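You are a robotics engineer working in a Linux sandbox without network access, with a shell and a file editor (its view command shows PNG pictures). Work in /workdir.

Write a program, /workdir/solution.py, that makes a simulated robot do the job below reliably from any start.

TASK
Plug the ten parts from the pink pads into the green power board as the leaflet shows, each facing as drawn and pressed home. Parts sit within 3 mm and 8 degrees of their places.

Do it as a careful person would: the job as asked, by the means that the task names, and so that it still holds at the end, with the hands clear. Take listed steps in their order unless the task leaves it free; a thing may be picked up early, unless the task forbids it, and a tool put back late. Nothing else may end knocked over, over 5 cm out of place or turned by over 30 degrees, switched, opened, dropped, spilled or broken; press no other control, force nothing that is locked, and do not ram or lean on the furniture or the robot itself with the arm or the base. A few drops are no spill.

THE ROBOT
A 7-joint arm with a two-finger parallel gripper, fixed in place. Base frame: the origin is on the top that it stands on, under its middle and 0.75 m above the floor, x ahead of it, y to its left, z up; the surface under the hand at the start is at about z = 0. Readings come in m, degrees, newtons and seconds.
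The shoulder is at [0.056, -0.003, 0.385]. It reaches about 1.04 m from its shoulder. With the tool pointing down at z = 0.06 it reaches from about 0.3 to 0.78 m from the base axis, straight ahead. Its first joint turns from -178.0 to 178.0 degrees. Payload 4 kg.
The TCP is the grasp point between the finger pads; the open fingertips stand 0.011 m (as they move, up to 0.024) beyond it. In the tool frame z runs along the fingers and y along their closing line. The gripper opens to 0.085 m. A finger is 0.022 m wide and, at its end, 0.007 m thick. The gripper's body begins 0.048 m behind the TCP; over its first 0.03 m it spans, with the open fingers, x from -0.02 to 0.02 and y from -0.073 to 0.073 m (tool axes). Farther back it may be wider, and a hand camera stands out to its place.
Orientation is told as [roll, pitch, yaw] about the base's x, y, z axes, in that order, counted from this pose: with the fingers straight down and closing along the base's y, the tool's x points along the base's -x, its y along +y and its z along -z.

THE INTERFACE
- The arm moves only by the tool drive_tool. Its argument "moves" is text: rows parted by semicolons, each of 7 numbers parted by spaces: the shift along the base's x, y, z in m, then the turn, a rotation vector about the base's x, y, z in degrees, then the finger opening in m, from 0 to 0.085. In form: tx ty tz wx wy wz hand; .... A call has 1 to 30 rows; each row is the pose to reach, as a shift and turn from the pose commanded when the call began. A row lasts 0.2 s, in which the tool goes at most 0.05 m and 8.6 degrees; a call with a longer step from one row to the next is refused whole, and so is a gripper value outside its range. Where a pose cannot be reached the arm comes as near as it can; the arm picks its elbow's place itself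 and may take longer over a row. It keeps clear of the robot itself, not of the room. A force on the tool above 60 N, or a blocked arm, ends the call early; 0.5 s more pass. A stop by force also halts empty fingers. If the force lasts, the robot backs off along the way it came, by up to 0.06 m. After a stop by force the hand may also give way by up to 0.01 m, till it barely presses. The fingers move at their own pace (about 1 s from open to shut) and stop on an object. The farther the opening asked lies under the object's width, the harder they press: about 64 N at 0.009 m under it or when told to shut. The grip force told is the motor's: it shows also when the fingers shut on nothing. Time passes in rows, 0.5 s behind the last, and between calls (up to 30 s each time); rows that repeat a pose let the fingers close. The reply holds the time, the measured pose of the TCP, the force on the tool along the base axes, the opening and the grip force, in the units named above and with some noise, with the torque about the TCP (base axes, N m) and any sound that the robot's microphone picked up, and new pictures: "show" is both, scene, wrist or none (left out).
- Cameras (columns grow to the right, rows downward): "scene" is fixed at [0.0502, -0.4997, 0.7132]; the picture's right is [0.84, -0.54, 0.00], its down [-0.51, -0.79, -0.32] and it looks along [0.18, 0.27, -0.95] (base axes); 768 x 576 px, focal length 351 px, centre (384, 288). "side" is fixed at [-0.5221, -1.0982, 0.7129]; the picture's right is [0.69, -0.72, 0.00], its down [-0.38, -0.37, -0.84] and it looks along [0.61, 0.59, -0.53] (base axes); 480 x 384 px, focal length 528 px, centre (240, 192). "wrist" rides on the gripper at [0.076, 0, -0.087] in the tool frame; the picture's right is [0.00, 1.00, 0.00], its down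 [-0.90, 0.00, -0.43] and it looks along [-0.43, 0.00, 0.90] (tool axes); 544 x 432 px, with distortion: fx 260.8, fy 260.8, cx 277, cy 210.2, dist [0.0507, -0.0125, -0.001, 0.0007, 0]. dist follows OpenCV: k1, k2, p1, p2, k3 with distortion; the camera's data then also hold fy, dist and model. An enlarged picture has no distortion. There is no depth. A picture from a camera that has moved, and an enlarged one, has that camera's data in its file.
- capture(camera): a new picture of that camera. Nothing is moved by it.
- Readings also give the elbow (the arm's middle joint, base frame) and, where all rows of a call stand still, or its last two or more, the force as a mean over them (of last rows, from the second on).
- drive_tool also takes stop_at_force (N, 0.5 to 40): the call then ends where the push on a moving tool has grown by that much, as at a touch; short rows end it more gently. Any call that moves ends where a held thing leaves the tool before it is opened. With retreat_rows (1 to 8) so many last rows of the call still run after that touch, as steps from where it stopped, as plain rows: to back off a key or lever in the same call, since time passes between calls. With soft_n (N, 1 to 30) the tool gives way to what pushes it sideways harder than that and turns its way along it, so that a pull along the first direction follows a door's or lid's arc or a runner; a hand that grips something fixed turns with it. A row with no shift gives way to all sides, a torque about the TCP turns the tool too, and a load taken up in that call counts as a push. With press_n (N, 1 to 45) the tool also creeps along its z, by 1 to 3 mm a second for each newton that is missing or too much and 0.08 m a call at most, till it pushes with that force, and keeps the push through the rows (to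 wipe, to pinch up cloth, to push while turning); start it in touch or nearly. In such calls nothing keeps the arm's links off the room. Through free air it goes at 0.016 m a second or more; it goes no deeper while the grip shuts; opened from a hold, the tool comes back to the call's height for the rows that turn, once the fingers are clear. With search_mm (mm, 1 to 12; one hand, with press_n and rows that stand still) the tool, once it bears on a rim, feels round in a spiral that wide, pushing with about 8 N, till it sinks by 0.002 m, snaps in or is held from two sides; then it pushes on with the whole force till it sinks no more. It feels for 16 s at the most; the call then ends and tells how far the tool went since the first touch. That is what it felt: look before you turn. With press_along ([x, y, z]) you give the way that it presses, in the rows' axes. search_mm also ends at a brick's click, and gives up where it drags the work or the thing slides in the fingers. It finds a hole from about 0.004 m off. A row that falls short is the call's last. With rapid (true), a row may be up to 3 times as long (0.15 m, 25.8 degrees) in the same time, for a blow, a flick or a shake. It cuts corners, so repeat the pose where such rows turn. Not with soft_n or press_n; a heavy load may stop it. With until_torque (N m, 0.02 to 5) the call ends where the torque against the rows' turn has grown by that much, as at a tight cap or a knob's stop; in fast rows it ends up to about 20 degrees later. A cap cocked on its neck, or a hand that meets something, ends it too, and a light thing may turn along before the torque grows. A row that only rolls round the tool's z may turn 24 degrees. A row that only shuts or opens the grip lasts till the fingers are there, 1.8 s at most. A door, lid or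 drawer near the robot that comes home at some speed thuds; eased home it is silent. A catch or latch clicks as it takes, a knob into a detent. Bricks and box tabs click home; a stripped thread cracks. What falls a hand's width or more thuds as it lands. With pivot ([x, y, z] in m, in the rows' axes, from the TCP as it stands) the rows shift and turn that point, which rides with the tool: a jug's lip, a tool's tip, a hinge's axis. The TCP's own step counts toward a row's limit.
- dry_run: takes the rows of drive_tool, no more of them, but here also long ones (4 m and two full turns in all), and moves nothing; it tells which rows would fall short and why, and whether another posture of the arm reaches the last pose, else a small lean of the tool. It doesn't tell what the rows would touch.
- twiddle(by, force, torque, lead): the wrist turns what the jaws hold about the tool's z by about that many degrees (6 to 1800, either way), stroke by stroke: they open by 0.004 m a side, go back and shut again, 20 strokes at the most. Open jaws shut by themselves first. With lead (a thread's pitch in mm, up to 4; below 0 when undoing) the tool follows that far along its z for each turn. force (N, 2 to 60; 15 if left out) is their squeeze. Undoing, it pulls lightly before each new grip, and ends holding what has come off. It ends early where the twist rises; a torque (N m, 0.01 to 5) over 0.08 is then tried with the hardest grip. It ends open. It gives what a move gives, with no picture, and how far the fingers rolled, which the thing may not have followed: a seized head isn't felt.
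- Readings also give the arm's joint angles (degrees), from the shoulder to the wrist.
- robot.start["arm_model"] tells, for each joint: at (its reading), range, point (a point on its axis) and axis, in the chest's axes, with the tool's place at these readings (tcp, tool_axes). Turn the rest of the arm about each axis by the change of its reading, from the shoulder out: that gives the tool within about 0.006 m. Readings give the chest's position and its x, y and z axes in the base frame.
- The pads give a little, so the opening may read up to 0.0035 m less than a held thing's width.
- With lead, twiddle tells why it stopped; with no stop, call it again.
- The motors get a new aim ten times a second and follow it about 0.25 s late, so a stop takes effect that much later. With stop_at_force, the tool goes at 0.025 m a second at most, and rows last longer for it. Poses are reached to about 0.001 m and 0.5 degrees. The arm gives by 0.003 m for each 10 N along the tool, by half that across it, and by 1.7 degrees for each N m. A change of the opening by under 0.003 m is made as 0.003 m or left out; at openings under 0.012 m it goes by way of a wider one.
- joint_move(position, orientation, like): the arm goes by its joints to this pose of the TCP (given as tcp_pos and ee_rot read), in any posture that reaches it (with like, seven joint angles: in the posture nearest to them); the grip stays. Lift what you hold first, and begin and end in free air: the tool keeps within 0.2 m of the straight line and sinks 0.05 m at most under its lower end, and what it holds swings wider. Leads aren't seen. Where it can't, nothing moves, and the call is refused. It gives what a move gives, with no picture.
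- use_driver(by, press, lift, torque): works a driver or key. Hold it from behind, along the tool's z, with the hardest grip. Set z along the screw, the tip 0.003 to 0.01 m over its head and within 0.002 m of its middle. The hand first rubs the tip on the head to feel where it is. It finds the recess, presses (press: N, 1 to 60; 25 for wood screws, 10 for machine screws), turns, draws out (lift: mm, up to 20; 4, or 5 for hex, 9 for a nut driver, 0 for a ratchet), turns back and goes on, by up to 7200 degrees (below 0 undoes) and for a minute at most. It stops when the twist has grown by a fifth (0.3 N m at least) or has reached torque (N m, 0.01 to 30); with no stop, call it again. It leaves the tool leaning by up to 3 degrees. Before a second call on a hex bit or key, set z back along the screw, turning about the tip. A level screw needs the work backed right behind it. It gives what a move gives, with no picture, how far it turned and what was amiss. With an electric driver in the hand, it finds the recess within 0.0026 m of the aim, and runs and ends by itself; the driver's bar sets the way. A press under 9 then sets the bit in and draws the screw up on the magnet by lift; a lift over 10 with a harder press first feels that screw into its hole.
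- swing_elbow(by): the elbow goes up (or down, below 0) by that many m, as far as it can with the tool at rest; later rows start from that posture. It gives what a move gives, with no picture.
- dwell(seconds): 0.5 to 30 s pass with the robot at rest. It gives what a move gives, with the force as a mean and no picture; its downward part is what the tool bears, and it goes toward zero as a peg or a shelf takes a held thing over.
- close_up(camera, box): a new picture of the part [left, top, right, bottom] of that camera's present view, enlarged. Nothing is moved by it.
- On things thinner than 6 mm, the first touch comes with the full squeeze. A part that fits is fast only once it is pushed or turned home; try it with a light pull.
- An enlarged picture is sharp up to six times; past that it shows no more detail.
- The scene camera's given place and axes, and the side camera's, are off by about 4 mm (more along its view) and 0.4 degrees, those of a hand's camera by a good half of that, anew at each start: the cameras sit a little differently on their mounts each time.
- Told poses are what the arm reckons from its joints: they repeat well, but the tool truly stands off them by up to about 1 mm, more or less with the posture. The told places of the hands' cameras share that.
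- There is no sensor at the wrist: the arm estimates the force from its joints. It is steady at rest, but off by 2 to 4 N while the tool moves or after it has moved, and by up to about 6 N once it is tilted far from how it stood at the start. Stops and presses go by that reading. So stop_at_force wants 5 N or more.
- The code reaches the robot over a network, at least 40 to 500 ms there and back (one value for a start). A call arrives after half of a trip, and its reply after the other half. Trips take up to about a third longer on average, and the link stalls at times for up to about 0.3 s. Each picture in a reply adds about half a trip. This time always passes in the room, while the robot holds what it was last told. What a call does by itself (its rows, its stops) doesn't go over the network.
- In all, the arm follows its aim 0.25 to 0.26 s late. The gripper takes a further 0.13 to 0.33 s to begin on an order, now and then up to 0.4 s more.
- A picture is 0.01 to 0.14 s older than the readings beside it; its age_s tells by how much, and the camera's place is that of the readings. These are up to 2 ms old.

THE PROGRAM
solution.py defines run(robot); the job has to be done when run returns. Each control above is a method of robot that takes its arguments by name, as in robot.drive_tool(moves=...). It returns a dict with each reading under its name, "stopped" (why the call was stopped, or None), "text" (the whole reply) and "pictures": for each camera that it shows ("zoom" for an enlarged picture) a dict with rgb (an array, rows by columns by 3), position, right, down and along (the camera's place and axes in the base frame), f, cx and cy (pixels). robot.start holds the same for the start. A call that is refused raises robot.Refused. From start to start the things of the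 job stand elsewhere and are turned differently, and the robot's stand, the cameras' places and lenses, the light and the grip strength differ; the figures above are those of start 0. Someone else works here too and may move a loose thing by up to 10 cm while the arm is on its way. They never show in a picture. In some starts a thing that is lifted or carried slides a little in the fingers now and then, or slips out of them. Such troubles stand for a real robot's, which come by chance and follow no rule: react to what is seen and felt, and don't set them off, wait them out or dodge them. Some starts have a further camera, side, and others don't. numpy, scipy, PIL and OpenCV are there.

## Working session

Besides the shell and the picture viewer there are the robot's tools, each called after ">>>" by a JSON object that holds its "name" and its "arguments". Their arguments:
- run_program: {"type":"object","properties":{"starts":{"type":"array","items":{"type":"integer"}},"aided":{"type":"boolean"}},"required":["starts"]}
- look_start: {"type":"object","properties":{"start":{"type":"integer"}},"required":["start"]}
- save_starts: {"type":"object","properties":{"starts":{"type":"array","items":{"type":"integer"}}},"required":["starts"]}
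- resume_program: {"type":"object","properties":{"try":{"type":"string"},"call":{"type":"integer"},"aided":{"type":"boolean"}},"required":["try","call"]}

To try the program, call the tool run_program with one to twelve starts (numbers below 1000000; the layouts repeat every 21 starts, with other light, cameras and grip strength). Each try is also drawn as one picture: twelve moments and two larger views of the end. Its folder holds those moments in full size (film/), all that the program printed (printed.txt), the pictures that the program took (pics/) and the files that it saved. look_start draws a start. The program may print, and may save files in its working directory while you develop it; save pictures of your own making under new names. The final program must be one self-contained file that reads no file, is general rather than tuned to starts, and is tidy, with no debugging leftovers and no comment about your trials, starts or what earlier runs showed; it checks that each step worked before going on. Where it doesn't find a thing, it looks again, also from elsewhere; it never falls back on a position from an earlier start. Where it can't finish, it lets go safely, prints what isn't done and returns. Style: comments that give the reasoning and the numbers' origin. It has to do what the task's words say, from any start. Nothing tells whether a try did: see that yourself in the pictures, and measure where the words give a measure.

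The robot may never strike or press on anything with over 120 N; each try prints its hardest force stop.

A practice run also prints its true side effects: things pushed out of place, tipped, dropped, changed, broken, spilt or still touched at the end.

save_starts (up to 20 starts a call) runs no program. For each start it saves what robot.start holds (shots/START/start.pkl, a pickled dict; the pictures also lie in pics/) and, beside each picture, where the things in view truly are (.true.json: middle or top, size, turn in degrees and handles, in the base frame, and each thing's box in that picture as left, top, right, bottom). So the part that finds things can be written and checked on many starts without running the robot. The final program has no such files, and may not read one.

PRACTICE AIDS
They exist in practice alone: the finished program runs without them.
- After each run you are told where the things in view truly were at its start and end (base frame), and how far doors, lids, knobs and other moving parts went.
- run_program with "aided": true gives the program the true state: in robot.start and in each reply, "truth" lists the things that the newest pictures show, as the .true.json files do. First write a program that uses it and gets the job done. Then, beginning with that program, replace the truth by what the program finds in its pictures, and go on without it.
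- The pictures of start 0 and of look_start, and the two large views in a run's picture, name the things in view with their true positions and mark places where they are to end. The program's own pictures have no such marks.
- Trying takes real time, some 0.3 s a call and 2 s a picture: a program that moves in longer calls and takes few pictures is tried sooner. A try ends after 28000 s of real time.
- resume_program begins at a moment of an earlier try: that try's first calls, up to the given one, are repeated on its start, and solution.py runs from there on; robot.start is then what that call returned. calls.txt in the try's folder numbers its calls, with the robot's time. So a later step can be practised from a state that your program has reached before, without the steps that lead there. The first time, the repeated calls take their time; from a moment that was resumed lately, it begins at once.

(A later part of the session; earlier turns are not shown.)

```bash
cd /workdir && cat src/f_sight.py src/g_plane.py src/a_space.py
```

```text
# ----------------------------------------------------------------------------
# Finding a part's pose from its colours
# ----------------------------------------------------------------------------

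# Colours in a picture that is balanced so that the pads come out as PINK.
PINK, WOOD = (170, 120, 132), (150, 100, 45)
PAINTS = dict(black=(40, 41, 42), white=(220, 224, 223), yellow=(224, 204, 40), navy=(53, 100, 179),
              purple=(89, 52, 127), teal=(30, 94, 100), blue=(59, 131, 228), red=(201, 53, 48),
              green=(110, 209, 97), gold=(208, 170, 57), metal=(180, 186, 184))
BLACK, *SHINY = (list(PAINTS).index(name) for name in ("black", "gold", "metal"))
SURE = 2.0  # the most that one pixel may say for or against a colour (a log of odds)
BINS = (48, 48, 16)


def colour_bins(rgb):
    """Bin by the logs of red / green, blue / green and brightness: shade shifts only the last."""
    r, g, b = np.moveaxis(np.log(np.minimum(rgb, 300) + 12), -1, 0)  # the 12 calms the grain of dark pixels
    index = [(r - g + 1.2) / 3, (b - g + 1.6) / 3, (np.maximum(np.maximum(r, g), b) - 2.6) / 3.2]
    return np.ravel_multi_index([(v * n).astype(int) for v, n in zip(index, BINS)], BINS, mode="clip")


def density(rgb, blur):
    counts = np.bincount(colour_bins(rgb).ravel(), minlength=np.prod(BINS)).reshape(BINS)
    return gaussian_filter(counts / max(counts.sum(), 1), blur, mode="nearest").ravel()


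@functools.cache
def paint_densities():
    """How each paint may look: lit directly or by what the pads and the wood throw back, with gloss or glare."""
    def linear(colour):
        return (np.array(colour) / 255) ** 2.2

    where, direct, strength, glaring, sheen = np.random.default_rng(0).random((5, 30000, 1))
    bounce = 0.5 * np.where(where < 0.7, linear(PINK), linear(WOOD))
    light = (bounce + direct ** 0.7 * (1 - bounce)) * 0.45 * 3.7 ** strength
    gloss = np.where(glaring < 0.12, 0.5 * sheen ** 2, light * (0.007 + 0.032 * sheen))
    return np.array([density(255 * (linear(paint) * light + gloss) ** (1 / 2.2), (1, 1, 0.6)) for paint in PAINTS.values()])


@functools.cache
def paint_numbers(shape):
    """Each box's place in PAINTS, or one past the end for colours that tell nothing."""
    return np.array([list(PAINTS).index(b[2]) if b[2] in PAINTS else len(PAINTS) for b in shape.boxes])


class Evidence:
    """What each pixel of a view says for each paint, against the colours that surround the target.

    Pixels within `radius` of the target do not count as surroundings. Those that show one of the
    other shapes say nothing, unless it is a pad or the bare board, which no part resembles.
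    """

    def __init__(self, view, balance, target, radius=0, others=()):
        self.view, self.eye = view, view.T[:3, 3]
        depth = carry(inv(view.T), target)[2]
        self.scale = max(round(0.4 * view.f / depth), 1)  # pixels of about 0.4 mm are fine enough
        self.grain = self.scale * depth / view.f
        w, h = view.size // self.scale
        rgb = cv2.resize(view.rgb[:h * self.scale, :w * self.scale], (w, h), interpolation=cv2.INTER_AREA) * balance
        self.pixels = (np.dstack(np.meshgrid(np.arange(w), np.arange(h))) + 0.5) * self.scale - 0.5
        self.depth, self.taken, self.says = np.full((h, w), np.inf), np.zeros((h, w), bool), np.zeros((h, w))
        for shape, T in others:
            self.leave_out(shape, T)
        far = np.linalg.norm(self.pixels - view.project(target), axis=2) * depth / view.f > radius
        around = rgb[far & ~self.taken][::3]
        usual = density(np.concatenate([around * shade for shade in (1, 1, 0.7, 0.5, 0.35)]), (0.8, 0.8, 0.8))
        odds = (paint_densities() + 1e-5) / (usual + 0.03 * paint_densities().sum(0) + 4e-5)
        odds[SHINY] = 0.5 + 0.5 * odds[SHINY]  # these often mirror their surroundings
        # So do glossy black faces, dimly: no dark pixel (under about 80) speaks against black.
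        dark = np.arange(len(usual)) % BINS[2] <= 9
        odds[BLACK, dark] = np.maximum(odds[BLACK, dark], 1)
        table = np.c_[np.clip(np.log(odds), -SURE, SURE).T / SURE, np.zeros(len(usual))]
        self.says = np.float32(table)[colour_bins(rgb)]
        self.says[self.taken] = self.says[[0, -1]] = self.says[:, [0, -1]] = 0

    def leave_out(self, shape, T):
        cells, boxes, far = self.covered(shape, T)
        self.depth[cells] = far
        self.taken[cells] = np.array([b[2] not in ("pink", "board") for b in shape.boxes])[boxes]
        self.says[self.taken] = 0

    def covered(self, shape, T):
        """The cells in which a shape shows in front of the others, which of its boxes shows there, and how far."""
        corners = self.view.project(carry(T, shape.corners)) / self.scale
        (left, top), (right, bottom) = np.clip([corners.min(0), corners.max(0) + 2], 0, 1e4).astype(int)
        back, window = inv(T), np.s_[top:bottom, left:right]
        first, far = shape.hit(carry(back, self.eye), self.view.rays(self.pixels[window]) @ back[:3, :3].T)
        rows, columns = np.nonzero(far < self.depth[window])
        return (rows + top, columns + left), first[rows, columns], far[rows, columns]

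    def rate(self, shape, T):
        """How much of a shape's picture (mm2) has the right colours, less how much has wrong ones; and its area."""
        cells, boxes, _ = self.covered(shape, T)
        paints = paint_numbers(shape)[boxes]
        counts = np.where(np.isin(paints, SHINY), 0.3, paints < len(PAINTS)) * ~self.taken[cells]
        return np.array([self.says[(*cells, paints)].sum(), counts.sum()]) * self.grain ** 2

    def rate_many(self, shape, R, middles):
        """The first figure of rate, roughly, for many turns and places of the shape's middle."""
        ways, points, boxes, areas = shape.aspects
        aspect = (np.float32(np.einsum("nij,ni->nj", R, self.eye - middles)) @ ways.T).argmax(1)
        back = inv(self.view.T)
        c = points[aspect] @ np.float32(back[:3, :3] @ R).transpose(0, 2, 1) + np.float32(carry(back, middles))[:, None]
        h, w, n = self.says.shape
        column, row = (np.clip((c[..., k] / c[..., 2] * self.view.f + self.view.centre[k] + 0.5) / self.scale,
                               0, most - 1).astype(int) for k, most in enumerate((w, h)))
        said = self.says.ravel()[(row * w + column) * n + paint_numbers(shape)[boxes][aspect]]
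        return said.mean(1) * areas[aspect]

    def heat(self, kind, grid):
        """How much more of each of a kind's telling colours shows at each point of a level grid than around it."""
        cells = (self.view.project(grid) + 0.5) / self.scale - 0.5
        blur = 0.5 * kind.radius / (grid[0, 1, 0] - grid[0, 0, 0])
        shares = []
        for name in kind.tells:
            shown = sample(np.maximum(self.says[..., list(PAINTS).index(name)], 0) ** 2, cells)
            shares.append(cv2.GaussianBlur(shown, (0, 0), blur) - 1.5 * cv2.GaussianBlur(shown, (0, 0), 3 * blur))
        # Its main colour has to show; the small patches of the others may be hidden or outshone.
        return (np.maximum(shares[0], 0) * np.maximum(shares[1:], 0.02).prod(0)) ** (1 / len(shares))


def guesses(kind, evidence, T, spread, most=8):
    """Distinct likely poses near T, by hill climbing from many random ones.

    spread holds, as rows, the shifts (mm) and turns (radians) by which the pose may be off; turns
    of a radian or more mean that the part may lie any way up.
    """
    shape, chance = kind.shape, np.random.default_rng(0)
    tumbled = np.abs(spread[:, 3:]).max() >= 1

    def rated(R, p):
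        return R, p, sum(e.rate_many(shape, R, p) for e in evidence)

    def shaken(R, p, mm, degrees):
        sizes = np.maximum(np.linalg.norm(spread[:, :3], axis=1) / mm, np.linalg.norm(spread[:, 3:], axis=1) / np.radians(degrees))
        steps = chance.normal(size=(len(p), len(spread))) @ (spread / np.maximum(sizes, 1)[:, None])
        return rated(Rotation.from_rotvec(steps[:, 3:]).as_matrix() @ R, p + steps[:, :3])

    def climbed(R, p, score, rounds, mm, degrees):
        for _ in range(rounds):
            new = shaken(R, p, mm, degrees)
            better = new[2] > score
            R[better], p[better], score[better] = (values[better] for values in new)
        return R, p, score

    def best(R, p, score, count, degrees):
        order = np.argsort(-score)[:600]
        likeness = np.max([R[order].reshape(-1, 9) @ (R[order] @ S[:3, :3]).reshape(-1, 9).T for S in kind.turns], axis=0)
        order = order[~np.triu(likeness > 1 + 2 * np.cos(np.radians(degrees)) + 1e-6, 1).any(0)][:count]
        return R[order], p[order], score[order]

    R, p, score = shaken(T[:3, :3], np.tile(carry(T, shape.middle), (3000, 1)), 100, 360)
    if tumbled:
        # Once the place is roughly known, spend the guesses on the turn.
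        p = np.median(p[np.argsort(-score)[:40]], axis=0) + chance.normal(0, 2, (8000, 3))
        found = climbed(*best(*rated(Rotation.random(len(p), chance).as_matrix(), p), 500, 0), 12, 1.2, 8)
        found = best(*climbed(*best(*found, 120, 15), 20, 0.7, 5), 30, 25)
        # A boxy part looks much the same after quarter turns about its body, so try those of the best too.
        R, p, _ = best(*found, 6, 25)
        turned = R[:, None] @ Rotation.create_group("O").as_matrix()
        p = p[:, None] + (R[:, None] - turned) @ (kind.body - shape.middle)
        found = map(np.concatenate, zip(found, rated(turned.reshape(-1, 3, 3), p.reshape(-1, 3))))
    else:
        found = best(R, p, score, 100, 0)
    apart = 20 if tumbled else 5
    R, p, score = best(*climbed(*best(*climbed(*found, 25, 0.7, 5), 24, apart), 50, 0.3, 2.5), most, apart)
    return [pose(r, c - r @ shape.middle) for r, c, s in zip(R, p, score) if s >= score[0] - 0.3 * abs(score[0])]


class Sighting:
    """A pose fitted to the edges, with how well the colours match (-1 to 1) and the share of edges met."""

    def __init__(self, kind, evidence, T, others, prior=None):
        self.T, self.share = fit(kind.shape, T, [e.view for e in evidence], (2, 1.2, 0.6), prior, others)
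        self.right, self.area = sum(e.rate(kind.shape, self.T) for e in evidence)
        self.match, self.prior = self.right / (self.area + 20), prior


def likeliest(kind, evidence, starts, others, shakes=0):
    """The best of the fits from these (pose, prior) pairs; shaking it gets it out of near misses."""
    def merit(s):
        return 0.6 * s.right / most + s.share

    found = [Sighting(kind, evidence, T, others, prior) for T, prior in starts]
    most, chance = max(max(abs(s.right) for s in found), 1), np.random.default_rng(0)
    best = max(found, key=merit)
    for count in range(shakes):
        if count > 3 and best.share > 0.72:
            break
        size = (1 + count % 2) * np.array([0.4, 0.4, 0.4, 0.08, 0.08, 0.08])
        T = nudged(best.T @ shift(kind.body), chance.normal(0, size)) @ shift(-kind.body)
        best = max(best, Sighting(kind, evidence, T, others, best.prior), key=merit)
    return best


def anyhow(mm):
    return np.diag([mm, mm, mm, 3, 3, 3.0])


def trust(mm, degrees):
    """The inverse covariance of a pose that is good to so much along, and about, each axis."""
    return np.diag(1 / np.r_[np.broadcast_to(mm, 3), np.radians(np.broadcast_to(degrees, 3))] ** 2)


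# ----------------------------------------------------------------------------
# Finding the big things roughly, by their hue in pictures laid flat onto the bench
# ----------------------------------------------------------------------------

def level_grid(middle, half, step, z):
    ticks = np.arange(-(half // step), half // step + 1) * float(step)
    return np.dstack([*np.meshgrid(middle[0] + ticks, middle[1] + ticks), np.full((len(ticks),) * 2, z)])


def hues(views, grid):
    """Maps from 0 to 1 of what is pink in any view, and of what is unlike wood and pads in all that show it.

    Glare and the hand whiten or hide the wood, but in another place in each view.
    """
    pink, grey = np.zeros(grid.shape[:2], np.float32), np.full(grid.shape[:2], np.nan, np.float32)
    for view in views:
        pixels = view.project(grid)
        r, g, b = np.moveaxis(np.log(sample(cv2.GaussianBlur(view.rgb, (0, 0), 0.8), pixels) + np.float32(12)), -1, 0)
        # log(r / g) and log(b / g) are about 0.32 and 0.09 on the pads, 0.39 and -0.57 on the wood.
        pink = np.maximum(pink, np.clip(np.min([r - g - 0.12, 0.7 - r + g, b - g + 0.2], axis=0) / 0.1, 0, 1))
        grey = np.fmin(grey, np.where(view.inside(pixels), np.clip((0.29 - r + g) / 0.14, 0, 1), np.nan))
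    return pink, grey


def peaks(heat, apart, count):
    """Rows and columns of the highest points of a map, some cells apart."""
    heat, found = heat.copy(), []
    for _ in range(count):
        row, column = np.unravel_index(heat.argmax(), heat.shape)
        found.append((row, column))
        cv2.circle(heat, (int(column), int(row)), int(apart), -1.0, -1)
    return found


def beyond(points, size):
    """How far points lie outside a rectangle about the origin (below 0: inside)."""
    return (np.abs(points[..., :2]) - np.divide(size, 2)).max(-1)


def rectangles(hue, grid, size, count):
    """Likely poses of a rectangle that has the hue while its rim of 16 mm has not, with scores up to 1.

    Up to half of it may lie where the map is blank.
    """
    step = grid[0, 1, 0] - grid[0, 0, 0]
    offsets = level_grid((0, 0), np.hypot(*size) / 2 + 24, step, 0)
    yaws, scores = np.arange(0, 180, np.degrees(2 * step / max(size))), []
    maps = np.float32(np.dstack([np.nan_to_num(hue - 0.5), np.isfinite(hue)]))

    def mean(part):
        total, seen = cv2.split(cv2.filter2D(maps, -1, np.float32(part / part.sum()), borderType=cv2.BORDER_CONSTANT))
        return total / np.maximum(seen, 0.5)

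    for yaw in yaws:
        out = beyond(offsets @ turn(EZ, yaw), size)
        scores.append((mean(out < 0) + mean(np.abs(out + 12) < 12)) / 2 - mean(np.abs(out - 8) < 8))
    best, way = np.max(scores, axis=0), np.argmax(scores, axis=0)
    return [(pose(turn(EZ, yaws[way[cell]]), grid[cell] * [1, 1, 0]), best[cell])
            for cell in peaks(best, 0.8 * min(size) / step, count)]


def find_pads(views, grid):
    """The two pads, or fewer. Glare makes some wood look pink in each view, so if need be each counts by itself."""
    found = []
    for some in [views] + [[view] for view in reversed(views)]:
        for T, score in rectangles(hues(some, grid)[0], grid, (153, 153), 2):
            # A pad scores about 0.7, other things up to 0.35; the board lies between the pads.
            if score > 0.5 and all(np.linalg.norm(T - other) > 200 for other in found):
                found.append(T)
        if len(found) > 1:
            break
    return found[:2]
# ----------------------------------------------------------------------------
# Solids: turned boxes, as arrays of (three axes, middle, half sizes), for clearances
# ----------------------------------------------------------------------------

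def solids(*spans):
    spans = np.sort(np.array(spans, float).reshape(-1, 3, 2), axis=2)
    return np.concatenate([np.tile(np.eye(3), (len(spans), 1, 1)), spans.mean(2)[:, None],
                           np.ptp(spans, axis=2)[:, None] / 2], axis=1)


def placed(T, boxes):
    boxes = boxes.copy()
    boxes[:, :4] = boxes[:, :4] @ T[:3, :3].T
    boxes[:, 3] += T[:3, 3]
    return boxes


def clearance(A, B, shifts=np.zeros((1, 3)), enough=12.0):
    """Least gap between the solids A, moved by each shift, and the solids B; below 0 they overlap.

    The gap is the widest along the 15 axes that can part two boxes, and is told up to `enough`.
    """
    middle = shifts.mean(0)
    apart = A[:, None, 3] + middle - B[None, :, 3]
    outside = np.maximum(np.abs(np.einsum("abk,bik->abi", apart, B[:, :3])) - B[:, 4], 0)
    radius = np.linalg.norm(A[:, 4], axis=1) + np.linalg.norm(shifts - middle, axis=1).max()
    i, j = np.nonzero(np.linalg.norm(outside, axis=2) < radius[:, None] + enough)
    a, b = A[i], B[j]
    crossed = unit(np.cross(a[:, :3, None], b[:, None, :3]).reshape(-1, 9, 3))
    axes = np.concatenate([a[:, :3], b[:, :3], crossed], axis=1)
    depth = sum((np.abs(axes @ c[:, :3].transpose(0, 2, 1)) * c[:, None, 4]).sum(2) for c in (a, b))
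    depth[np.linalg.norm(axes, axis=2) < 0.5] = np.inf
    gaps = np.abs(axes @ (a[:, 3] - b[:, 3])[..., None] + axes @ shifts.T) - depth[..., None]
    return gaps.max(1).min(0, initial=enough)


def fingertip(gap):
    """How far the tips stand beyond the TCP: each finger swings on a link 57.5 mm long."""
    return np.sqrt(57.5 ** 2 - (gap / 2 - 5.5) ** 2) - 33.3


def hand(gap):
    """Fingers, links, body, cable box, camera, vision module and wrist, in the tool frame.

    The sizes are read off square-on pictures; all but the fingers have about 4 mm to spare.
    """
    tip, y = fingertip(gap), gap / 2
    fingers = [spans for s in (1, -1) for spans in (
        ((-11, 11), (s * y, s * (y + 7.4)), (tip - 38, tip)),
        ((-8, 8), (s * (y + 7), s * (y + 14)), (tip - 44, tip - 6)),
        ((-15, 15), (s * (y + 1), s * (y + 34)), (tip - 56, tip - 43)))]
    return solids(*fingers,
                  ((-23, 23), span(0, 2 * min(y + 49, 78)), (tip - 72, tip - 55)),
                  ((-24, 24), span(0, 132 + 0.3 * gap), (-104, tip - 70)),
                  ((-43, 43), (-46, 46), (-150, -99)),
                  ((-58, -28), (-24, 24), (-135, -81)),
                  ((60, 101), (-19, 19), (-130, -80)),
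                  ((0, 88), (-54, 54), (-185, -128)),
                  ((-49, 49), (-49, 49), (-358, -150)))
```

```bash
cd /workdir && cat src/d_models.py; cat dev/hook.py dev/r1.py; cat lu.sh lr.sh lh.sh; cat dev/g1.py dev/q13.py dev/v.py
```

```text
# ----------------------------------------------------------------------------
# The things of the job. All sizes are measured from enlarged pictures.
# ----------------------------------------------------------------------------

PITCH = 2.54  # of the pin headers
PCB_TOP, PAD_TOP, SEAT_TOP = 22.0, 6.0, 17.0  # above the bench


def pin_row(count, y):
    return [box(span(0, count * PITCH), span(y, 2.5), (0, 2.5), "black", 0.1)] + [
        box(span((i - (count - 1) / 2) * PITCH, 0.64), span(y, 0.64), (-6, 0), "gold") for i in range(count)]


class Kind:
    """A kind of part, in the axes that it has on the board and from the face that meets its socket.

    holds are the blocks that the fingers may close on, each with its axis and a cost. Gripping along
    the length is best: the part cannot tip on its pins, and the camera sees its broad side. crown
    is where a finger presses it home; tells are the colours by which it is first noticed.
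    """

    def __init__(self, name, boxes, holds, crown, tells, reversible=False):
        self.name, self.shape, self.crown, self.tells = name, Shape(boxes), np.array(crown, float), tells
        self.holds = [(axis, np.array(block, float), cost) for axis, block, cost in holds]
        self.turns = [np.eye(4), pose(turn(EZ, 180))][:1 + reversible]
        self.plug_length = -self.shape.lo[:, 2].min()
        self.radius = np.linalg.norm(self.shape.size) / 2
        volumes = (self.shape.hi - self.shape.lo).prod(1)
        self.body = volumes @ (self.shape.hi + self.shape.lo) / 2 / volumes.sum()  # about its centre of mass
        # For clearances, all the pins count as one block.
        lo, hi = self.shape.lo[self.shape.solid], self.shape.hi[self.shape.solid]
        pins = hi[:, 2] <= 0
        self.solids = solids(*np.dstack([lo[~pins], hi[~pins]]), np.c_[lo[pins].min(0), hi[pins].max(0)])
        self.topples = self.solids[-1, 4, 1] < 1  # with its pins in one line, it stands only when it is home


CONTROLLER = Kind("controller", pin_row(15, 7.62) + pin_row(15, -7.62) + [
    box((-22, 22), (-9, 9), (2.5, 4.1), "navy", 0.2),
    box((-23.6, -15.5), (-4.55, 4.55), (4.1, 8.0), "yellow", 0.6),
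    box((-13.5, -10.5), (-2, 2), (4.1, 6.1), "white", 0.1),
    box((-8.5, -3.5), (-2.5, 2.5), (4.1, 5.1), "black", 0.1),
    box((-0.5, 16.5), (-6, 6), (4.1, 7.0), "metal", 0.2)],
    holds=[(0, ((-23.7, 22), (-4, 4), (2.5, 4.1)), 0), (0, ((-22, 22), (-9, 9), (2.5, 4.1)), 2),
           (1, ((-21, 21), (-9, 9), (0, 4.1)), 3)],
    crown=(1, 0, 7), tells=("navy", "yellow"))

DISPLAY = Kind("display", pin_row(7, 11.5) + pin_row(4, -11.5) + [
    box((-17, 17), (-14, 14), (2.5, 4.1), "white", 0.2),
    box((-15.5, 15.5), (-12, 8), (4.1, 8.0), "black", 0.3),
    box((-9, 9), (9.3, 12.75), (4.1, 5.25), "yellow", 0.2)],
    holds=[(0, ((-17, 17), (-14, 14), (2.5, 4.1)), 0), (1, ((-17, 17), (-14, 14), (2.5, 4.1)), 0.5)],
    crown=(0, 0, 8), tells=("black", "white", "yellow"))

DRIVER = Kind("driver", pin_row(8, 6.35) + pin_row(8, -6.35) + [
    box((-10.2, 10.2), (-7.8, 7.8), (2.5, 4.1), "purple", 0.2),
    box((-9.9, -5.4), (-4.5, 4.5), (4.1, 7.6), "yellow", 0.4)] + [
    box((-3.5, 7.5), span(2.57 * i, 1.05), (4.1, 14.9), "metal") for i in range(-2, 3)],
    holds=[(1, ((-3.5, 7.5), (-5.7, 5.7), (4.1, 14.9)), 0), (0, ((-3.5, 7.5), (-5.7, 5.7), (4.1, 14.9)), 0.3),
           (0, ((-10.2, 10.2), (-7.8, 7.8), (0, 4.1)), 0.3), (1, ((-8, 8), (-7.8, 7.8), (0, 4.1)), 0.5)],
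    crown=(2, 0, 14.9), tells=("purple", "yellow"))

RADIO = Kind("radio", pin_row(6, 0) + [
    box((-10, 10), (0, 1.6), (2.5, 32.7), "teal", 0.2),
    box((-7.55, 7.55), (-3, 0), (6.3, 21.2), "metal", 0.2)],
    holds=[(0, ((-10, 10), (0, 1.6), (8, 28)), 0), (1, ((-7.5, 7.5), (-3, 1.6), (6.3, 21.2)), 2),
           (0, ((-7.55, 7.55), (-3, 0), (6.3, 21.2)), 3)],
    crown=(0, 0.8, 32.7), tells=("teal",))

RELAY = Kind("relay", [
    box((-10.85, 10.85), (-7.4, 7.4), (0, 24), "black", 0.7),
    box((-10.5, -6.4), (-7.62, 7.62), (13.8, 24.1), "white", 0.1),
    box((-6.4, -5.2), (-5.5, 5.5), (24, 24), "white"),
    box((-5.2, 9.5), (-4, 4), (24, 24), "text")] + [
    box(span(-7, 0.85), span(y, 3.7), (-8.1, 0), "metal") for y in (-3, 3)] + [
    box(span(x, 3.7), span(0, 0.85), (-8.1, 0), "metal") for x in (1, 6)],
    holds=[(1, ((-8, 8), (-7.5, 7.5), (3, 21)), 0), (0, ((-10.85, 10.85), (-5, 5), (3, 21)), 0),
           (2, ((-7, 7), (-2, 2), (-8, 24)), 3)],
    crown=(0, 0, 24), tells=("black", "white"))


def fuse(colour):
    return Kind(f"{colour} fuse", [
        box((-9.27, 9.27), (-1.9, 1.9), (0, 10), colour, 0.4),
        box((-9.55, 9.55), (-2.6, 2.6), (10, 12.6), colour, 0.4)] + [
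        box(span(x, 5.3), span(0, 0.65), (-6.5, 0), "metal") for x in (-4.65, 4.65)],
        holds=[(0, ((-9.55, 9.55), (-2, 2), (3, 12.5)), 0), (1, ((-7, 7), (-2.6, 2.6), (3, 12.5)), 3),
               (2, ((-7, 7), (-0.4, 0.4), (-6.3, 12.5)), 3)],
        crown=(0, 0, 12.5), tells=(colour,), reversible=True)


BLUE_FUSE, RED_FUSE = fuse("blue"), fuse("red")

PLUG = Kind("terminal plug", [
    box((-10.45, 10.45), (-6.45, 6.45), (0, 15), "green", 0.6),
    box((-9.5, 9.5), (-3, 3), (-7, 0), "green", 0.3)] + [
    box(span(x, 3.2), (-6.45, -6.45), span(6, 3.2), "black") for x in (-7.5, -2.5, 2.5, 7.5)] + [
    box((-9, 9), (-1.6, 1.6), (15, 15), "text")],
    holds=[(0, ((-10.4, 10.4), (-5, 5), (2, 14)), 0), (1, ((-8, 8), (-6.5, 6.5), (2, 14)), 0),
           (2, ((-7, 7), (-3, 3), (-7, 15)), 1)],
    crown=(0, 0, 15), tells=("green",))


class Socket:
    """A place on the board, in the board's axes: x to the reader's right, y away, z up from the PCB."""

    def __init__(self, label, kind, x, y, outline, boxes, tint="board"):
        self.label, self.kind = label, kind
        self.home = shift((x, y, max(hi[2] for _, hi, _, _ in boxes)))
        (w, h), line = np.subtract(outline, (0.2, 0.35)), 0.7
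        boxes = boxes + [box(span(0, w + line), span(0, h + line), (0, 0), "white"),
                         box(span(0, w - line), span(0, h - line), (0, 0), tint)]
        self.boxes = [(lo + (x, y, 0), hi + (x, y, 0), *rest) for lo, hi, *rest in boxes]


def headers(*rows):
    return [box(span(0, count * PITCH + 0.9), span(y, 3.25), (0, 8.5), "black", 0.1) for count, y in rows]


RELAY_BASE = [box(span(0, 22.2), span(0, 15.1), (0, 9), "grey", 0.5),
              box(span(-7, 1.5), span(0, 11), (9, 9), "black"), box(span(3.5, 10), span(0, 1.5), (9, 9), "black")]
FUSE_HOLDER = [box(span(0, 20), span(0, 6.2), (0, 9), "black", 0.3)] + [
    box(span(x, 6.9), span(0, 1.85), (9, 9), "yellow") for x in (-4.6, 4.6)]
WELL = [b for s in (1, -1) for b in (box(span(0, 19.5), span(4.05 * s, 1.6), (0, 9), "green", 0.1),
                                     box(span(10.55 * s, 1.6), span(0, 9.7), (0, 9), "green", 0.1))]

# In the leaflet's order; the fuses share a step. The parts' axes are chosen so that each faces as drawn when they match the
# board's: yellow and white ends to the left, the display's yellow strip away from the reader, the
# radio's shield and the plug's wire holes towards the reader.
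SOCKETS = [Socket("MCU", CONTROLLER, -62, 30, (48, 23), headers((15, 7.62), (15, -7.62))),
           Socket("DISPLAY", DISPLAY, -62, -28, (38, 32), headers((7, 11.5), (4, -11.5))),
           Socket("DRIVE A", DRIVER, -8, 32, (26, 21), headers((8, 6.35), (8, -6.35))),
           Socket("DRIVE B", DRIVER, -8, -28, (26, 21), headers((8, 6.35), (8, -6.35))),
           Socket("RADIO", RADIO, 34, 44, (24, 10), headers((6, 0))),
           Socket("RELAY 1", RELAY, 34, 2, (26, 19), RELAY_BASE),
           Socket("RELAY 2", RELAY, 34, -40, (26, 19), RELAY_BASE),
           Socket("10 A", RED_FUSE, 78, 42, (26, 12), FUSE_HOLDER, "red"),
           Socket("15 A", BLUE_FUSE, 78, 4, (26, 12), FUSE_HOLDER, "blue"),
           Socket("POWER", PLUG, 78, -40, (26, 15), WELL)]

BOARD = Shape([box(span(0, 200), span(0, 124), (-1.6, 0), "board"),
               box(span(0, 215.6), span(0, 137.6), (-PCB_TOP, -14.4), "black", 0.3)]
              + [b for socket in SOCKETS for b in socket.boxes], pitch=2.0)


class Pad:
    """A pink pad. Each seat is a block that holds one part upright: its kind, place and turn."""

    SEAT_SIZES = {CONTROLLER: (41, 18.5), DISPLAY: (24, 27.1), DRIVER: (22, 16.9), RADIO: (18.2, 6.6),
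                  RELAY: (22, 15), BLUE_FUSE: (20, 5.8), RED_FUSE: (20, 5.8), PLUG: (24, 10.9)}

    def __init__(self, *seats):
        self.seats = [(kind, pose(turn(EZ, yaw), (x, y, SEAT_TOP))) for kind, x, y, yaw in seats]
        boxes = [box(span(0, 150), span(0, 160), (0, PAD_TOP), "pink", 0.3)]
        for kind, T in self.seats:
            w, h = np.abs(T[:2, :2]) @ self.SEAT_SIZES[kind]
            boxes.append(box(span(T[0, 3], w), span(T[1, 3], h), (PAD_TOP, SEAT_TOP), "pink", 0.2))
            if kind is RADIO:  # it would topple without the prop under its shield
                boxes.append(box(span(T[0, 3], 15), span(T[1, 3] - 2.25, 2.1), (SEAT_TOP, SEAT_TOP + 6.3), "pink"))
        self.shape = Shape(boxes, pitch=1.5)


PADS = [Pad((CONTROLLER, -32.4, 52.1, 0), (DISPLAY, 42.1, 48.1, 90), (DRIVER, -42, -2, 90),
            (DRIVER, 42.2, -8, 0), (RADIO, 0, -55.3, 0)),
        Pad((RELAY, -42.2, 50.3, 0), (RELAY, 42.2, 50.3, 90), (BLUE_FUSE, -42.1, -3.9, 90),
            (RED_FUSE, 42.1, -3.9, 0), (PLUG, 0, -55.1, 0))]


import pickle,time,traceback
LOG=[]; PICS=[]
def say(*a):
    LOG.append('[%d] '%CALLS[0]+' '.join(str(x) for x in a))
CALLS=[0]
def r(v,n=1): return str(np.round(v,n).tolist()).replace(' ','')
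class Spy:
    def __init__(s,robot): s._r=robot
    def __getattr__(s,k):
        v=getattr(s._r,k)
        if k in('start','Refused'): return v
        def call(**kw):
            try: out=v(**kw)
            except s._r.Refused as e:
                say('REFUSED',k,e); raise
            CALLS[0]+=1; return out
        return call
def _wrap(cls,name,after):
    f=getattr(cls,name)
    def g(self,*a,**k):
        try: out=f(self,*a,**k)
        except Mishap as e:
            say('!!',name,type(e).__name__,e); raise
        after(self,out,*a,**k); return out
    setattr(cls,name,g)
_fit=fit; LAST=[]
def fit(*a,**k):
    o=_fit(*a,**k); LAST[:]=[o]; return o
_lk=likeliest; LL=[]
def likeliest(*a,**k):
    o=_lk(*a,**k); LL[:]=[o]; return o
_plan=plan
def plan(b,p):
    t0=time.time(); g,site=o=_plan(b,p)
    if g is None: say('PLAN NOROOM',p.name,r(p.T[:3,3]),'%.0fs'%(time.time()-t0)); return o
    goal,direct=site.T,site.pushed; a,c=p.T@g.G,goal@g.G
    say('PLAN %s at %s tilt%.0f %s w%.1f bite%.1f ax%d lean %.0f/%.0f cam%s tip %s'%(p.name,r(p.T[:3,3]),slant(p.T[:3,2]),('dir' if direct else 'SEAT' if site.threaded else 'TWO>%.0f'%slant(goal[:3,2]))+' %.0fs'%(time.time()-t0),g.width,g.bite,np.abs(g.G[:3,1]).argmax(),slant(-a[:3,2]),slant(-c[:3,2]),'up' if c[2,0]>0 else 'dn',r(carry(g.G,fingertip(g.width)*EZ))))
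    return o
def keep(tag,items):
    v=PICS[-1]; v['tag']=tag; v['items']=items
def _look(s,v,t,w):
    PICS.append(dict(jpg=cv2.imencode('.jpg',v.rgb,[1,95])[1],f=v.f,c=v.centre,T=v.T,tool=s.T,q=s.q,gap=s.gap,call=CALLS[0],tag='',items=[]))
_wrap(Arm,'look',_look)
def _glide(s,o,T,*a,**k):
    j=CUR[0]
    if j is not None:
        if j.held is not None: t=j.bench.off_home(j.part,s.T@j.held)[0]
        else: t=carry(inv(j.bench.board@j.part.socket.home),carry(s.T,fingertip(0)*EZ))-j.part.kind.crown
        CURVE.append(('(%.1f,%.1f)'%tuple(t[:2]) if len(CURVE)==0 or s.snapped else '')+'%.1f@%.0f'%(t[2],s.force[2]-IDLE[0])+('STOP' if s.stopped else '')); return
    if k or (a and a[0]<2): say('   glide z%.1f aim%.1f'%(s.T[2,3],T[2,3]),'xy',r(s.T[:2,3]-T[:2,3]),'F',r(s.force,0),'gap%.1f'%s.gap,'SNAP'*s.snapped,(s.stopped or '')[:12])
_wrap(Arm,'glide',_glide)
_wrap(Arm,'grip',lambda s,o,w: say('   grip %.1f -> %.1f %.0fN F'%(w,s.gap,s.squeeze),r(s.force)))
_wrap(Arm,'travel',lambda *a,**k: None)
def _ins(s,o,p):
    f=LL[0]; say('inspect',p.name,o,'%.2f/%.2f'%(f.match,f.share),r(f.T[:3,3]))
    for v in PICS[-4:]:
        if not v['tag']: v['tag']='insp'; v['items']=[(p.kind.name,f.T)]
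_wrap(Bench,'inspect',_ins)
_wrap(Bench,'spot',lambda s,o,v,w=None: say('spot missing',[p.name for p in s.parts if p.T is None and not p.home]))
_wrap(Bench,'find_board',lambda s,o,*a,**k: say('board',r(s.board[:3,3]),r(heading(s.board[:3,0]))))
def _wp(s,o,**k):
    if CUR[0] is not None: CURVE.append("[%.0f/%.1f]"%(slant((s.arm.T@s.held)[:3,2]),s.height())); keep("held",[(s.part.kind.name,s.arm.T@s.held)]); return
    d=difference(s.held,inv(s.grasp.G)); T=s.arm.T@s.held; sh=_fit(s.part.kind.shape,T,[View(dict(rgb=cv2.imdecode(PICS[-1]['jpg'],1),f=PICS[-1]['f'],cx=PICS[-1]['c'][0]+.5,cy=PICS[-1]['c'][1]+.5,right=EX,down=EY,along=EZ,position=EX),PICS[-1]['T'])],(.6,),(T,trust(.01,.01)),s.in_view()[:1])[1]
    say('  held',r(d[:3]),r(np.degrees(d[3:])),'%.2f'%sh,'grip %.1f %.0fN'%(s.arm.gap,s.arm.squeeze)); keep('held',[(s.part.kind.name,T)]); PICS[-1]['G']=s.grasp.G
_wrap(Job,'watch_part',_wp)
PB=[None]
def _wb(s,o):
    T=s.bench.board; h=s.part.socket.home[:3,3]; say('  board',r(carry(T,h)-carry(T if PB[0] is None else PB[0],h)),'%.2f'%LAST[0][1]); PB[0]=T; keep('board',[('board',T)])
_wrap(Job,'watch_board',_wb)
_lower=Job.lower
def lower(s,*a,**k):
    o=_lower(s,*a,**k)
    return o
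Job.lower=lower
CURVE=[]
_push=Job.push
IDLE=[0]
def push(s,low,idle):
    CURVE[:]=[]; CUR[0]=s; IDLE[0]=idle
    try: o=_push(s,low,idle)
    finally: CUR[0]=None
    say('  PUSH',s.part.name,' '.join(CURVE),'SNAP' if s.arm.snapped else 'no %.0f'%o); return o
Job.push=push
CUR=[None]
_wrap(Job,'watch',lambda s,o,sh,T,p: sh is BOARD or (say('  watch pad %.2f'%LAST[0][1],r(carry(o@inv(T),p)-p)),keep('pad',[('pad%d'%[q.shape for q in PADS].index(sh),o)])))
_wrap(Bench,'shows_home',lambda s,o,p,v: (say('  shows_home',p.name,o,'%.2f'%LAST[0][1],r(difference(inv(s.board@p.socket.home)@LAST[0][0],np.eye(4))*[1,1,1,57,57,57])),keep('home',[(p.kind.name,LAST[0][0])])))
_wrap(Bench,'follow_pads',lambda s,o,p: say('  pad %.2f'%LAST[0][1],r(min((LAST[0][0][:3,3]-T[:3,3] for _,T in s.pads),key=np.linalg.norm))))
_wrap(Job,'recover',lambda s,o: say('recovered'))
_wrap(Job,'comes_free',lambda s,o,*a: o or say('STUCK'))
for n in('pick','draw_out','insert','press','put_down','stand','shove'): _wrap(Job,n,lambda s,o,*a,n=n: say(n,'done'))
def dump(job):
    open('log.txt','w').write('\n'.join(LOG)+'\n'); b=job.bench
    pickle.dump(dict(P=PICS,row=b.row,board=b.board,pads=[(PADS.index(p),T) for p,T in b.pads],stand=b.stand,parts=[(p.T,p.home) for p in b.parts],cam=job.arm.camera,bal=b.balance),open('log.pkl','wb'))
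_run=run
def run(robot):
    t=time.time(); jobs=[]; init=Job.__init__
    def keepjob(s,rb): init(s,rb); jobs.append(s)
    Job.__init__=keepjob
    try: _run(Spy(robot))
    except Exception: print(traceback.format_exc()[-600:])
    dump(jobs[0]); print([int(p.home) for p in jobs[0].bench.parts],round(time.time()-t),'s real')
#!/bin/bash
# lu.sh RUN... : unusual lines only
cd /workdir; for r in "$@"; do for d in runs/$r*; do echo "== $d $(tail -1 $d/calls.txt | cut -c1-20)"; grep -E "!!|NOROOM|STUCK|False|missing \['|PUSH.* no |TWO|SEAT|shove|press done|REFUSED drive" $d/log.txt | grep -v "PLAN controller.*TWO>0" | sed -E 's/ \([A-Z0-9 ]*\)//; s/ tip .*//; s/  */ /g; s/(PUSH [a-z]* ?[a-z]*).* ([-0-9.]+@[0-9]+ [-0-9.]+@[-0-9]+ no)/\1 \2/' | cut -c1-110; done; done
#!/bin/bash
# lr.sh RUN from to [pattern to drop]
cd /workdir; awk -F'[][]' -v a=$2 -v b=$3 '$2>=a && $2<=b' runs/$1*/log.txt | grep -v "${4:-glide.*gap[0-9.]* *\(SNAP \)\?$}" | sed -E 's/ \([A-Z0-9 ]*\)//; s/  */ /g' | cut -c1-${5:-170}
#!/bin/bash
# lh.sh RUN from to : plans, held changes, pushes
cd /workdir; ./lr.sh $1 $2 $3 zzzz 500 | grep -E "PUSH|PLAN|held|board|!!|inspect|STUCK" | sed -E 's/\[[0-9]+\/[-0-9.]+\] //g; s/PUSH [a-z ]*/P /; s/ grip .*//; s/ at .* w/ w/; s/ tip .*//' | cut -c1-${4:-140}
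exec(open('/workdir/dev/v.py').read().split("if __name__")[0])
def offline(run):
    d=glob.glob('/workdir/runs/%s*'%run)[0]; s=int(d.split('start')[1]); D=pickle.load(open(d+'/log.pkl','rb'))
    class R: pass
    rr=R(); rr.start=pickle.load(open(f'/workdir/shots/{s%21}/start.pkl','rb')); arm=Arm(rr); arm.camera=D['cam']; b=Bench(arm)
    b.board=D['board']; b.pads=[(PADS[i],T) for i,T in D['pads']]; b.stand=D['stand']; b.row=D['row']; b.balance=D['bal']; b.clutter=placed(b.row,CLUTTER); b.calibrated=True
    for p,(T,h) in zip(b.parts,D['parts']): p.T,p.home=T,h
    if int(d.split('/')[-1][:3])<45: x,y=b.parts[7:9]; x.T,x.home,y.T,y.home=y.T,y.home,x.T,x.home
    if len(b.stand)==1 and b.pads:
        V=[view_of(p) for p in D['P'][:4]]; grid=level_grid(b.row[:3,3],800,4,3); b.find_stand(V,grid); D['stand']=b.stand; pickle.dump(D,open(d+'/log.pkl','wb'))
    return b,D
def pic(D,c): return min(D['P'],key=lambda p:abs(p['call']-c))
exec(open('/workdir/dev/p2.py').read().split("if __name__")[0])
import json
tot=0
for d in sorted(sum([glob.glob('/workdir/runs/%s*'%a) for a in sys.argv[1:]],[])):
    run=d.split('/')[-1]; b,D,V=initial(run); t=time.time(); b.spot(V); bad=[]
    s=int(run.split('start')[1])%21
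    for i,p in enumerate(b.parts):
        seen=[v['items'][0][1] for v in D['P'] if v['tag']=='insp' and v['items'][0][0]==p.kind.name]
        if p.T is None: bad.append(p.kind.name+'?')
        elif min(np.linalg.norm(carry(T,p.kind.shape.middle)-carry(p.T,p.kind.shape.middle)) for T in seen)>10: bad.append(p.kind.name+r0(p.T) if 0 else p.kind.name+str(p.T[:3,3].round()))
    print(run[-3:],bad,'%.0fs'%(time.time()-t),end=' | ',flush=True)
# v.py run call... : show pictures (with overlay) taken at these calls; call suffix r = raw
exec(open('/workdir/dev/data.py').read())
K={k.name:k.shape for k in KIND.values()}; K['board']=BOARD; K['pad0'],K['pad1']=(p.shape for p in PADS)
def view_of(p): return View(dict(rgb=cv2.imdecode(p['jpg'],1),f=p['f'],cx=p['c'][0]+.5,cy=p['c'][1]+.5,right=EX,down=EY,along=EZ,position=EX),p['T'])
if __name__=='__main__':
    d=glob.glob('/workdir/runs/%s*'%sys.argv[1])[0]; D=pickle.load(open(d+'/log.pkl','rb')); ims=[]
    for a in sys.argv[2:]:
        c=int(a.rstrip('r')); p=min(D['P'],key=lambda p:abs(p['call']-c)); v=view_of(p); im=v.rgb.copy()
        if not a.endswith('r'):
            for n,T in p['items']: draw(v,K[n],T,img=im)
        ims.append(im)
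    mont(ims,'pics/m1.png',2 if len(ims)<5 else 3)
```

```bash
cd /workdir && ./lr.sh 052_start302 270 540 | cut -c1-170 | head -90; cat dev/data.py | head -40
```

```text
[284] PUSH driver (0.3,-0.4)6.3@1 5.3@5 4.8@9 4.8@14 4.8@21 [0/4.8] 4.8@26 [0/4.8] 4.7@32 [0/4.7] 4.7@37 [0/4.7] 4.7@41 [0/4.7] 3.7@46 [1/4.0] (-0.4,-0.1)-1.5@38 (-0.3,-0
[285] grip 17.4 -> 16.8 0N F [-0.5,0.6,-1.2]
[287] insert done
[288] board [-0.3,0.2,-0.1] 0.68
[289] shows_home driver True 0.75 [0.3,0.0,0.1,-0.1,0.4,0.0]
[294] inspect driver True 0.83/0.82 [32.6,-208.5,15.0]
[295] pad 0.67 [-0.9,-0.3,-0.0]
[295] PLAN driver at [32.6,-208.5,14.4] tilt101 TWO>0 42s w20.4 bite5.1 ax0 lean 41/60 camup tip [0.0,1.3,5.1]
[296] grip 26.4 -> 26.8 0N F [0.1,-0.9,-0.6]
[301] grip 0.0 -> 20.4 64N F [-0.8,-1.7,1.6]
[302] held [-0.4,0.2,0.3] [0.1,0.3,-0.1] 0.81 grip 20.4 64N
[304] draw_out done
[304] pick done
[312] held [-0.4,0.2,0.3] [-0.0,0.4,-0.1] 0.81 grip 20.4 64N
[317] glide z29.7 aim25.8 xy [-0.3,0.1] F [-0.0,2.0,0.0] gap20.4 SNAP stopped in r
[318] grip 26.4 -> 26.4 0N F [-0.4,1.3,-0.4]
[320] put_down done
[327] inspect driver True 0.76/0.80 [77.5,-645.2,11.7]
[328] pad 0.68 [0.1,-0.8,-1.0]
[328] PLAN driver at [77.5,-645.2,12.0] tilt0 dir 2s w11.4 bite9.9 ax1 lean 0/0 camdn tip [2.0,0.0,5.0]
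[329] grip 17.4 -> 17.2 0N F [-0.2,0.0,-1.3]
[338] grip 0.0 -> 11.6 64N F [-1.1,-0.5,-1.5]
[339] held [-0.0,0.2,-0.0] [0.2,-0.2,-0.2] 0.68 grip 11.6 64N
[341] draw_out done
[341] pick done
[342] held [-0.0,0.2,-0.0] [0.1,-0.1,-0.0] 0.71 grip 11.2 15N
[344] !! travel Slipped the part slipped out of the fingers
[344] !! insert Slipped the part slipped out of the fingers
[346] recovered
[359] board [27.6,-423.7,22.0] -96.4
[370] spot missing ['driver']
[375] spot missing ['driver']
[380] spot missing ['driver']
[385] spot missing ['driver']
[390] spot missing ['driver']
[394] spot missing ['driver']
[399] spot missing ['driver']
[404] spot missing ['driver']
[409] spot missing ['driver']
[414] spot missing []
[418] inspect driver False -0.55/0.26 [8.6,-202.6,32.5]
[418] spot missing []
[423] inspect driver False -0.79/0.15 [13.6,-203.5,24.2]
[423] spot missing []
[429] inspect driver False -0.77/0.13 [12.7,-203.3,24.2]
[434] spot missing ['driver']
[434] recovered
[446] board [27.7,-423.9,22.0] -96.5
[457] spot missing ['driver']
[463] spot missing ['driver']
[468] spot missing ['driver']
[473] spot missing []
[477] inspect driver False -0.71/0.09 [204.4,-327.5,-0.8]
[477] spot missing ['driver']
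[482] spot missing ['driver']
[486] spot missing ['driver']
[491] spot missing ['driver']
[496] spot missing ['driver']
[500] spot missing ['driver']
[505] spot missing ['driver']
[510] spot missing ['driver']
[515] inspect radio True 0.54/0.80 [6.4,-201.1,17.6]
[516] pad 0.77 [0.5,-0.8,-0.5]
[516] PLAN radio at [6.4,-201.1,17.6] tilt0 dir 1s w4.6 bite10.8 ax1 lean 10/10 camdn tip [-0.7,-0.7,9.8]
[517] grip 10.6 -> 10.8 0N F [0.6,-1.1,-1.9]
[526] grip 0.0 -> 4.4 60N F [-0.9,-0.2,-0.7]
[527] held [-0.0,0.2,-0.2] [0.7,0.2,-0.6] 0.41 grip 4.4 60N
[532] draw_out done
[532] pick done
[533] held [-0.1,-0.3,-0.2] [1.9,0.3,-0.7] 0.43 grip 4.4 60N
[537] board [0.5,-0.0,0.2] 0.63
[538] held [-0.1,0.2,-0.2] [0.9,0.3,-1.3] 0.49 grip 4.4 61N
[540] board [-0.2,0.3,-0.2] 0.67
exec(open('/workdir/dev/lib.py').read())
KIND={'controller module':CONTROLLER,'display module':DISPLAY,'driver module':DRIVER,'radio module':RADIO,'relay':RELAY,'red blade fuse':RED_FUSE,'blue blade fuse':BLUE_FUSE,'terminal plug':PLUG}
RUNS={1:'012',3:'012',2:'013',4:'013',7:'013',8:'013',16:'013',17:'013'}
def load(s):
    L,tr,sc=pickle.load(open(f'/workdir/runs/{RUNS[s]}_start{s}/log.pkl','rb'))
    b=[x for x in tr if x['name']=='power board'][0]; T=pose(turn(EZ,b['yaw']),np.r_[np.array(b['centre'][:2])*1e3,22]); G=[]
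    for l in L[:4]:
        v=View(l['z'],l['T0']@CAMERA); Tk,q=fit(BOARD,T,[v],(6,4,2.5,1.2,.6)); G.append((inv(v.T)@Tk,v.T))
    def res(x):
        X=nudged(np.eye(4),x[:6]); B=nudged(T,np.r_[x[6:8],0,0,0,x[8]])
        return np.r_[np.ravel([difference(g[1]@X@g[0],B)/([.3]*3+[.003]*3) for g in G]),x[:6]/([2.5]*3+[.004]*3)]
    o=least_squares(res,np.zeros(9)); cam=CAMERA@nudged(np.eye(4),o.x[:6]); B=nudged(T,np.r_[o.x[6:8],0,0,0,o.x[8]])
    groups={}
    for l in L: groups.setdefault((l['tag'][0],tuple(l['tag'][1])),[]).append(View(l['z'],l['T0']@cam))
    px=[]
    for (n,c),V in groups.items():
        if n=='pad':
            for v in V:
                P=np.array(c)+np.dstack([*np.meshgrid(np.arange(-45,45,3.),np.arange(-45,45,3.)),np.full((30,30),-4.)]); px.append(sample(v.rgb,v.project(P)).reshape(-1,3))
    pink=np.median(np.concatenate(px),0)
    return groups,tr,np.array(PINK)/pink,B,o
def layout(s):
    seen={}
    for k in (s%21,s%21+21):
      for c in ['scene','wrist','side']:
        f=f'/workdir/shots/{k}/pics/000_{c}.true.json'
        if os.path.exists(f):
          for x in json.load(open(f))['things']:
            if 'size' in x: seen.setdefault((x['name'],tuple(np.round(x['centre'],2))),x)
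    return list(seen.values())
def padpose(s,name):
    x=[x for x in layout(s) if x['name']==name]
    return pose(turn(EZ,x[0]['yaw']),np.r_[np.array(x[0]['centre'][:2])*1e3,0]) if x else None
```

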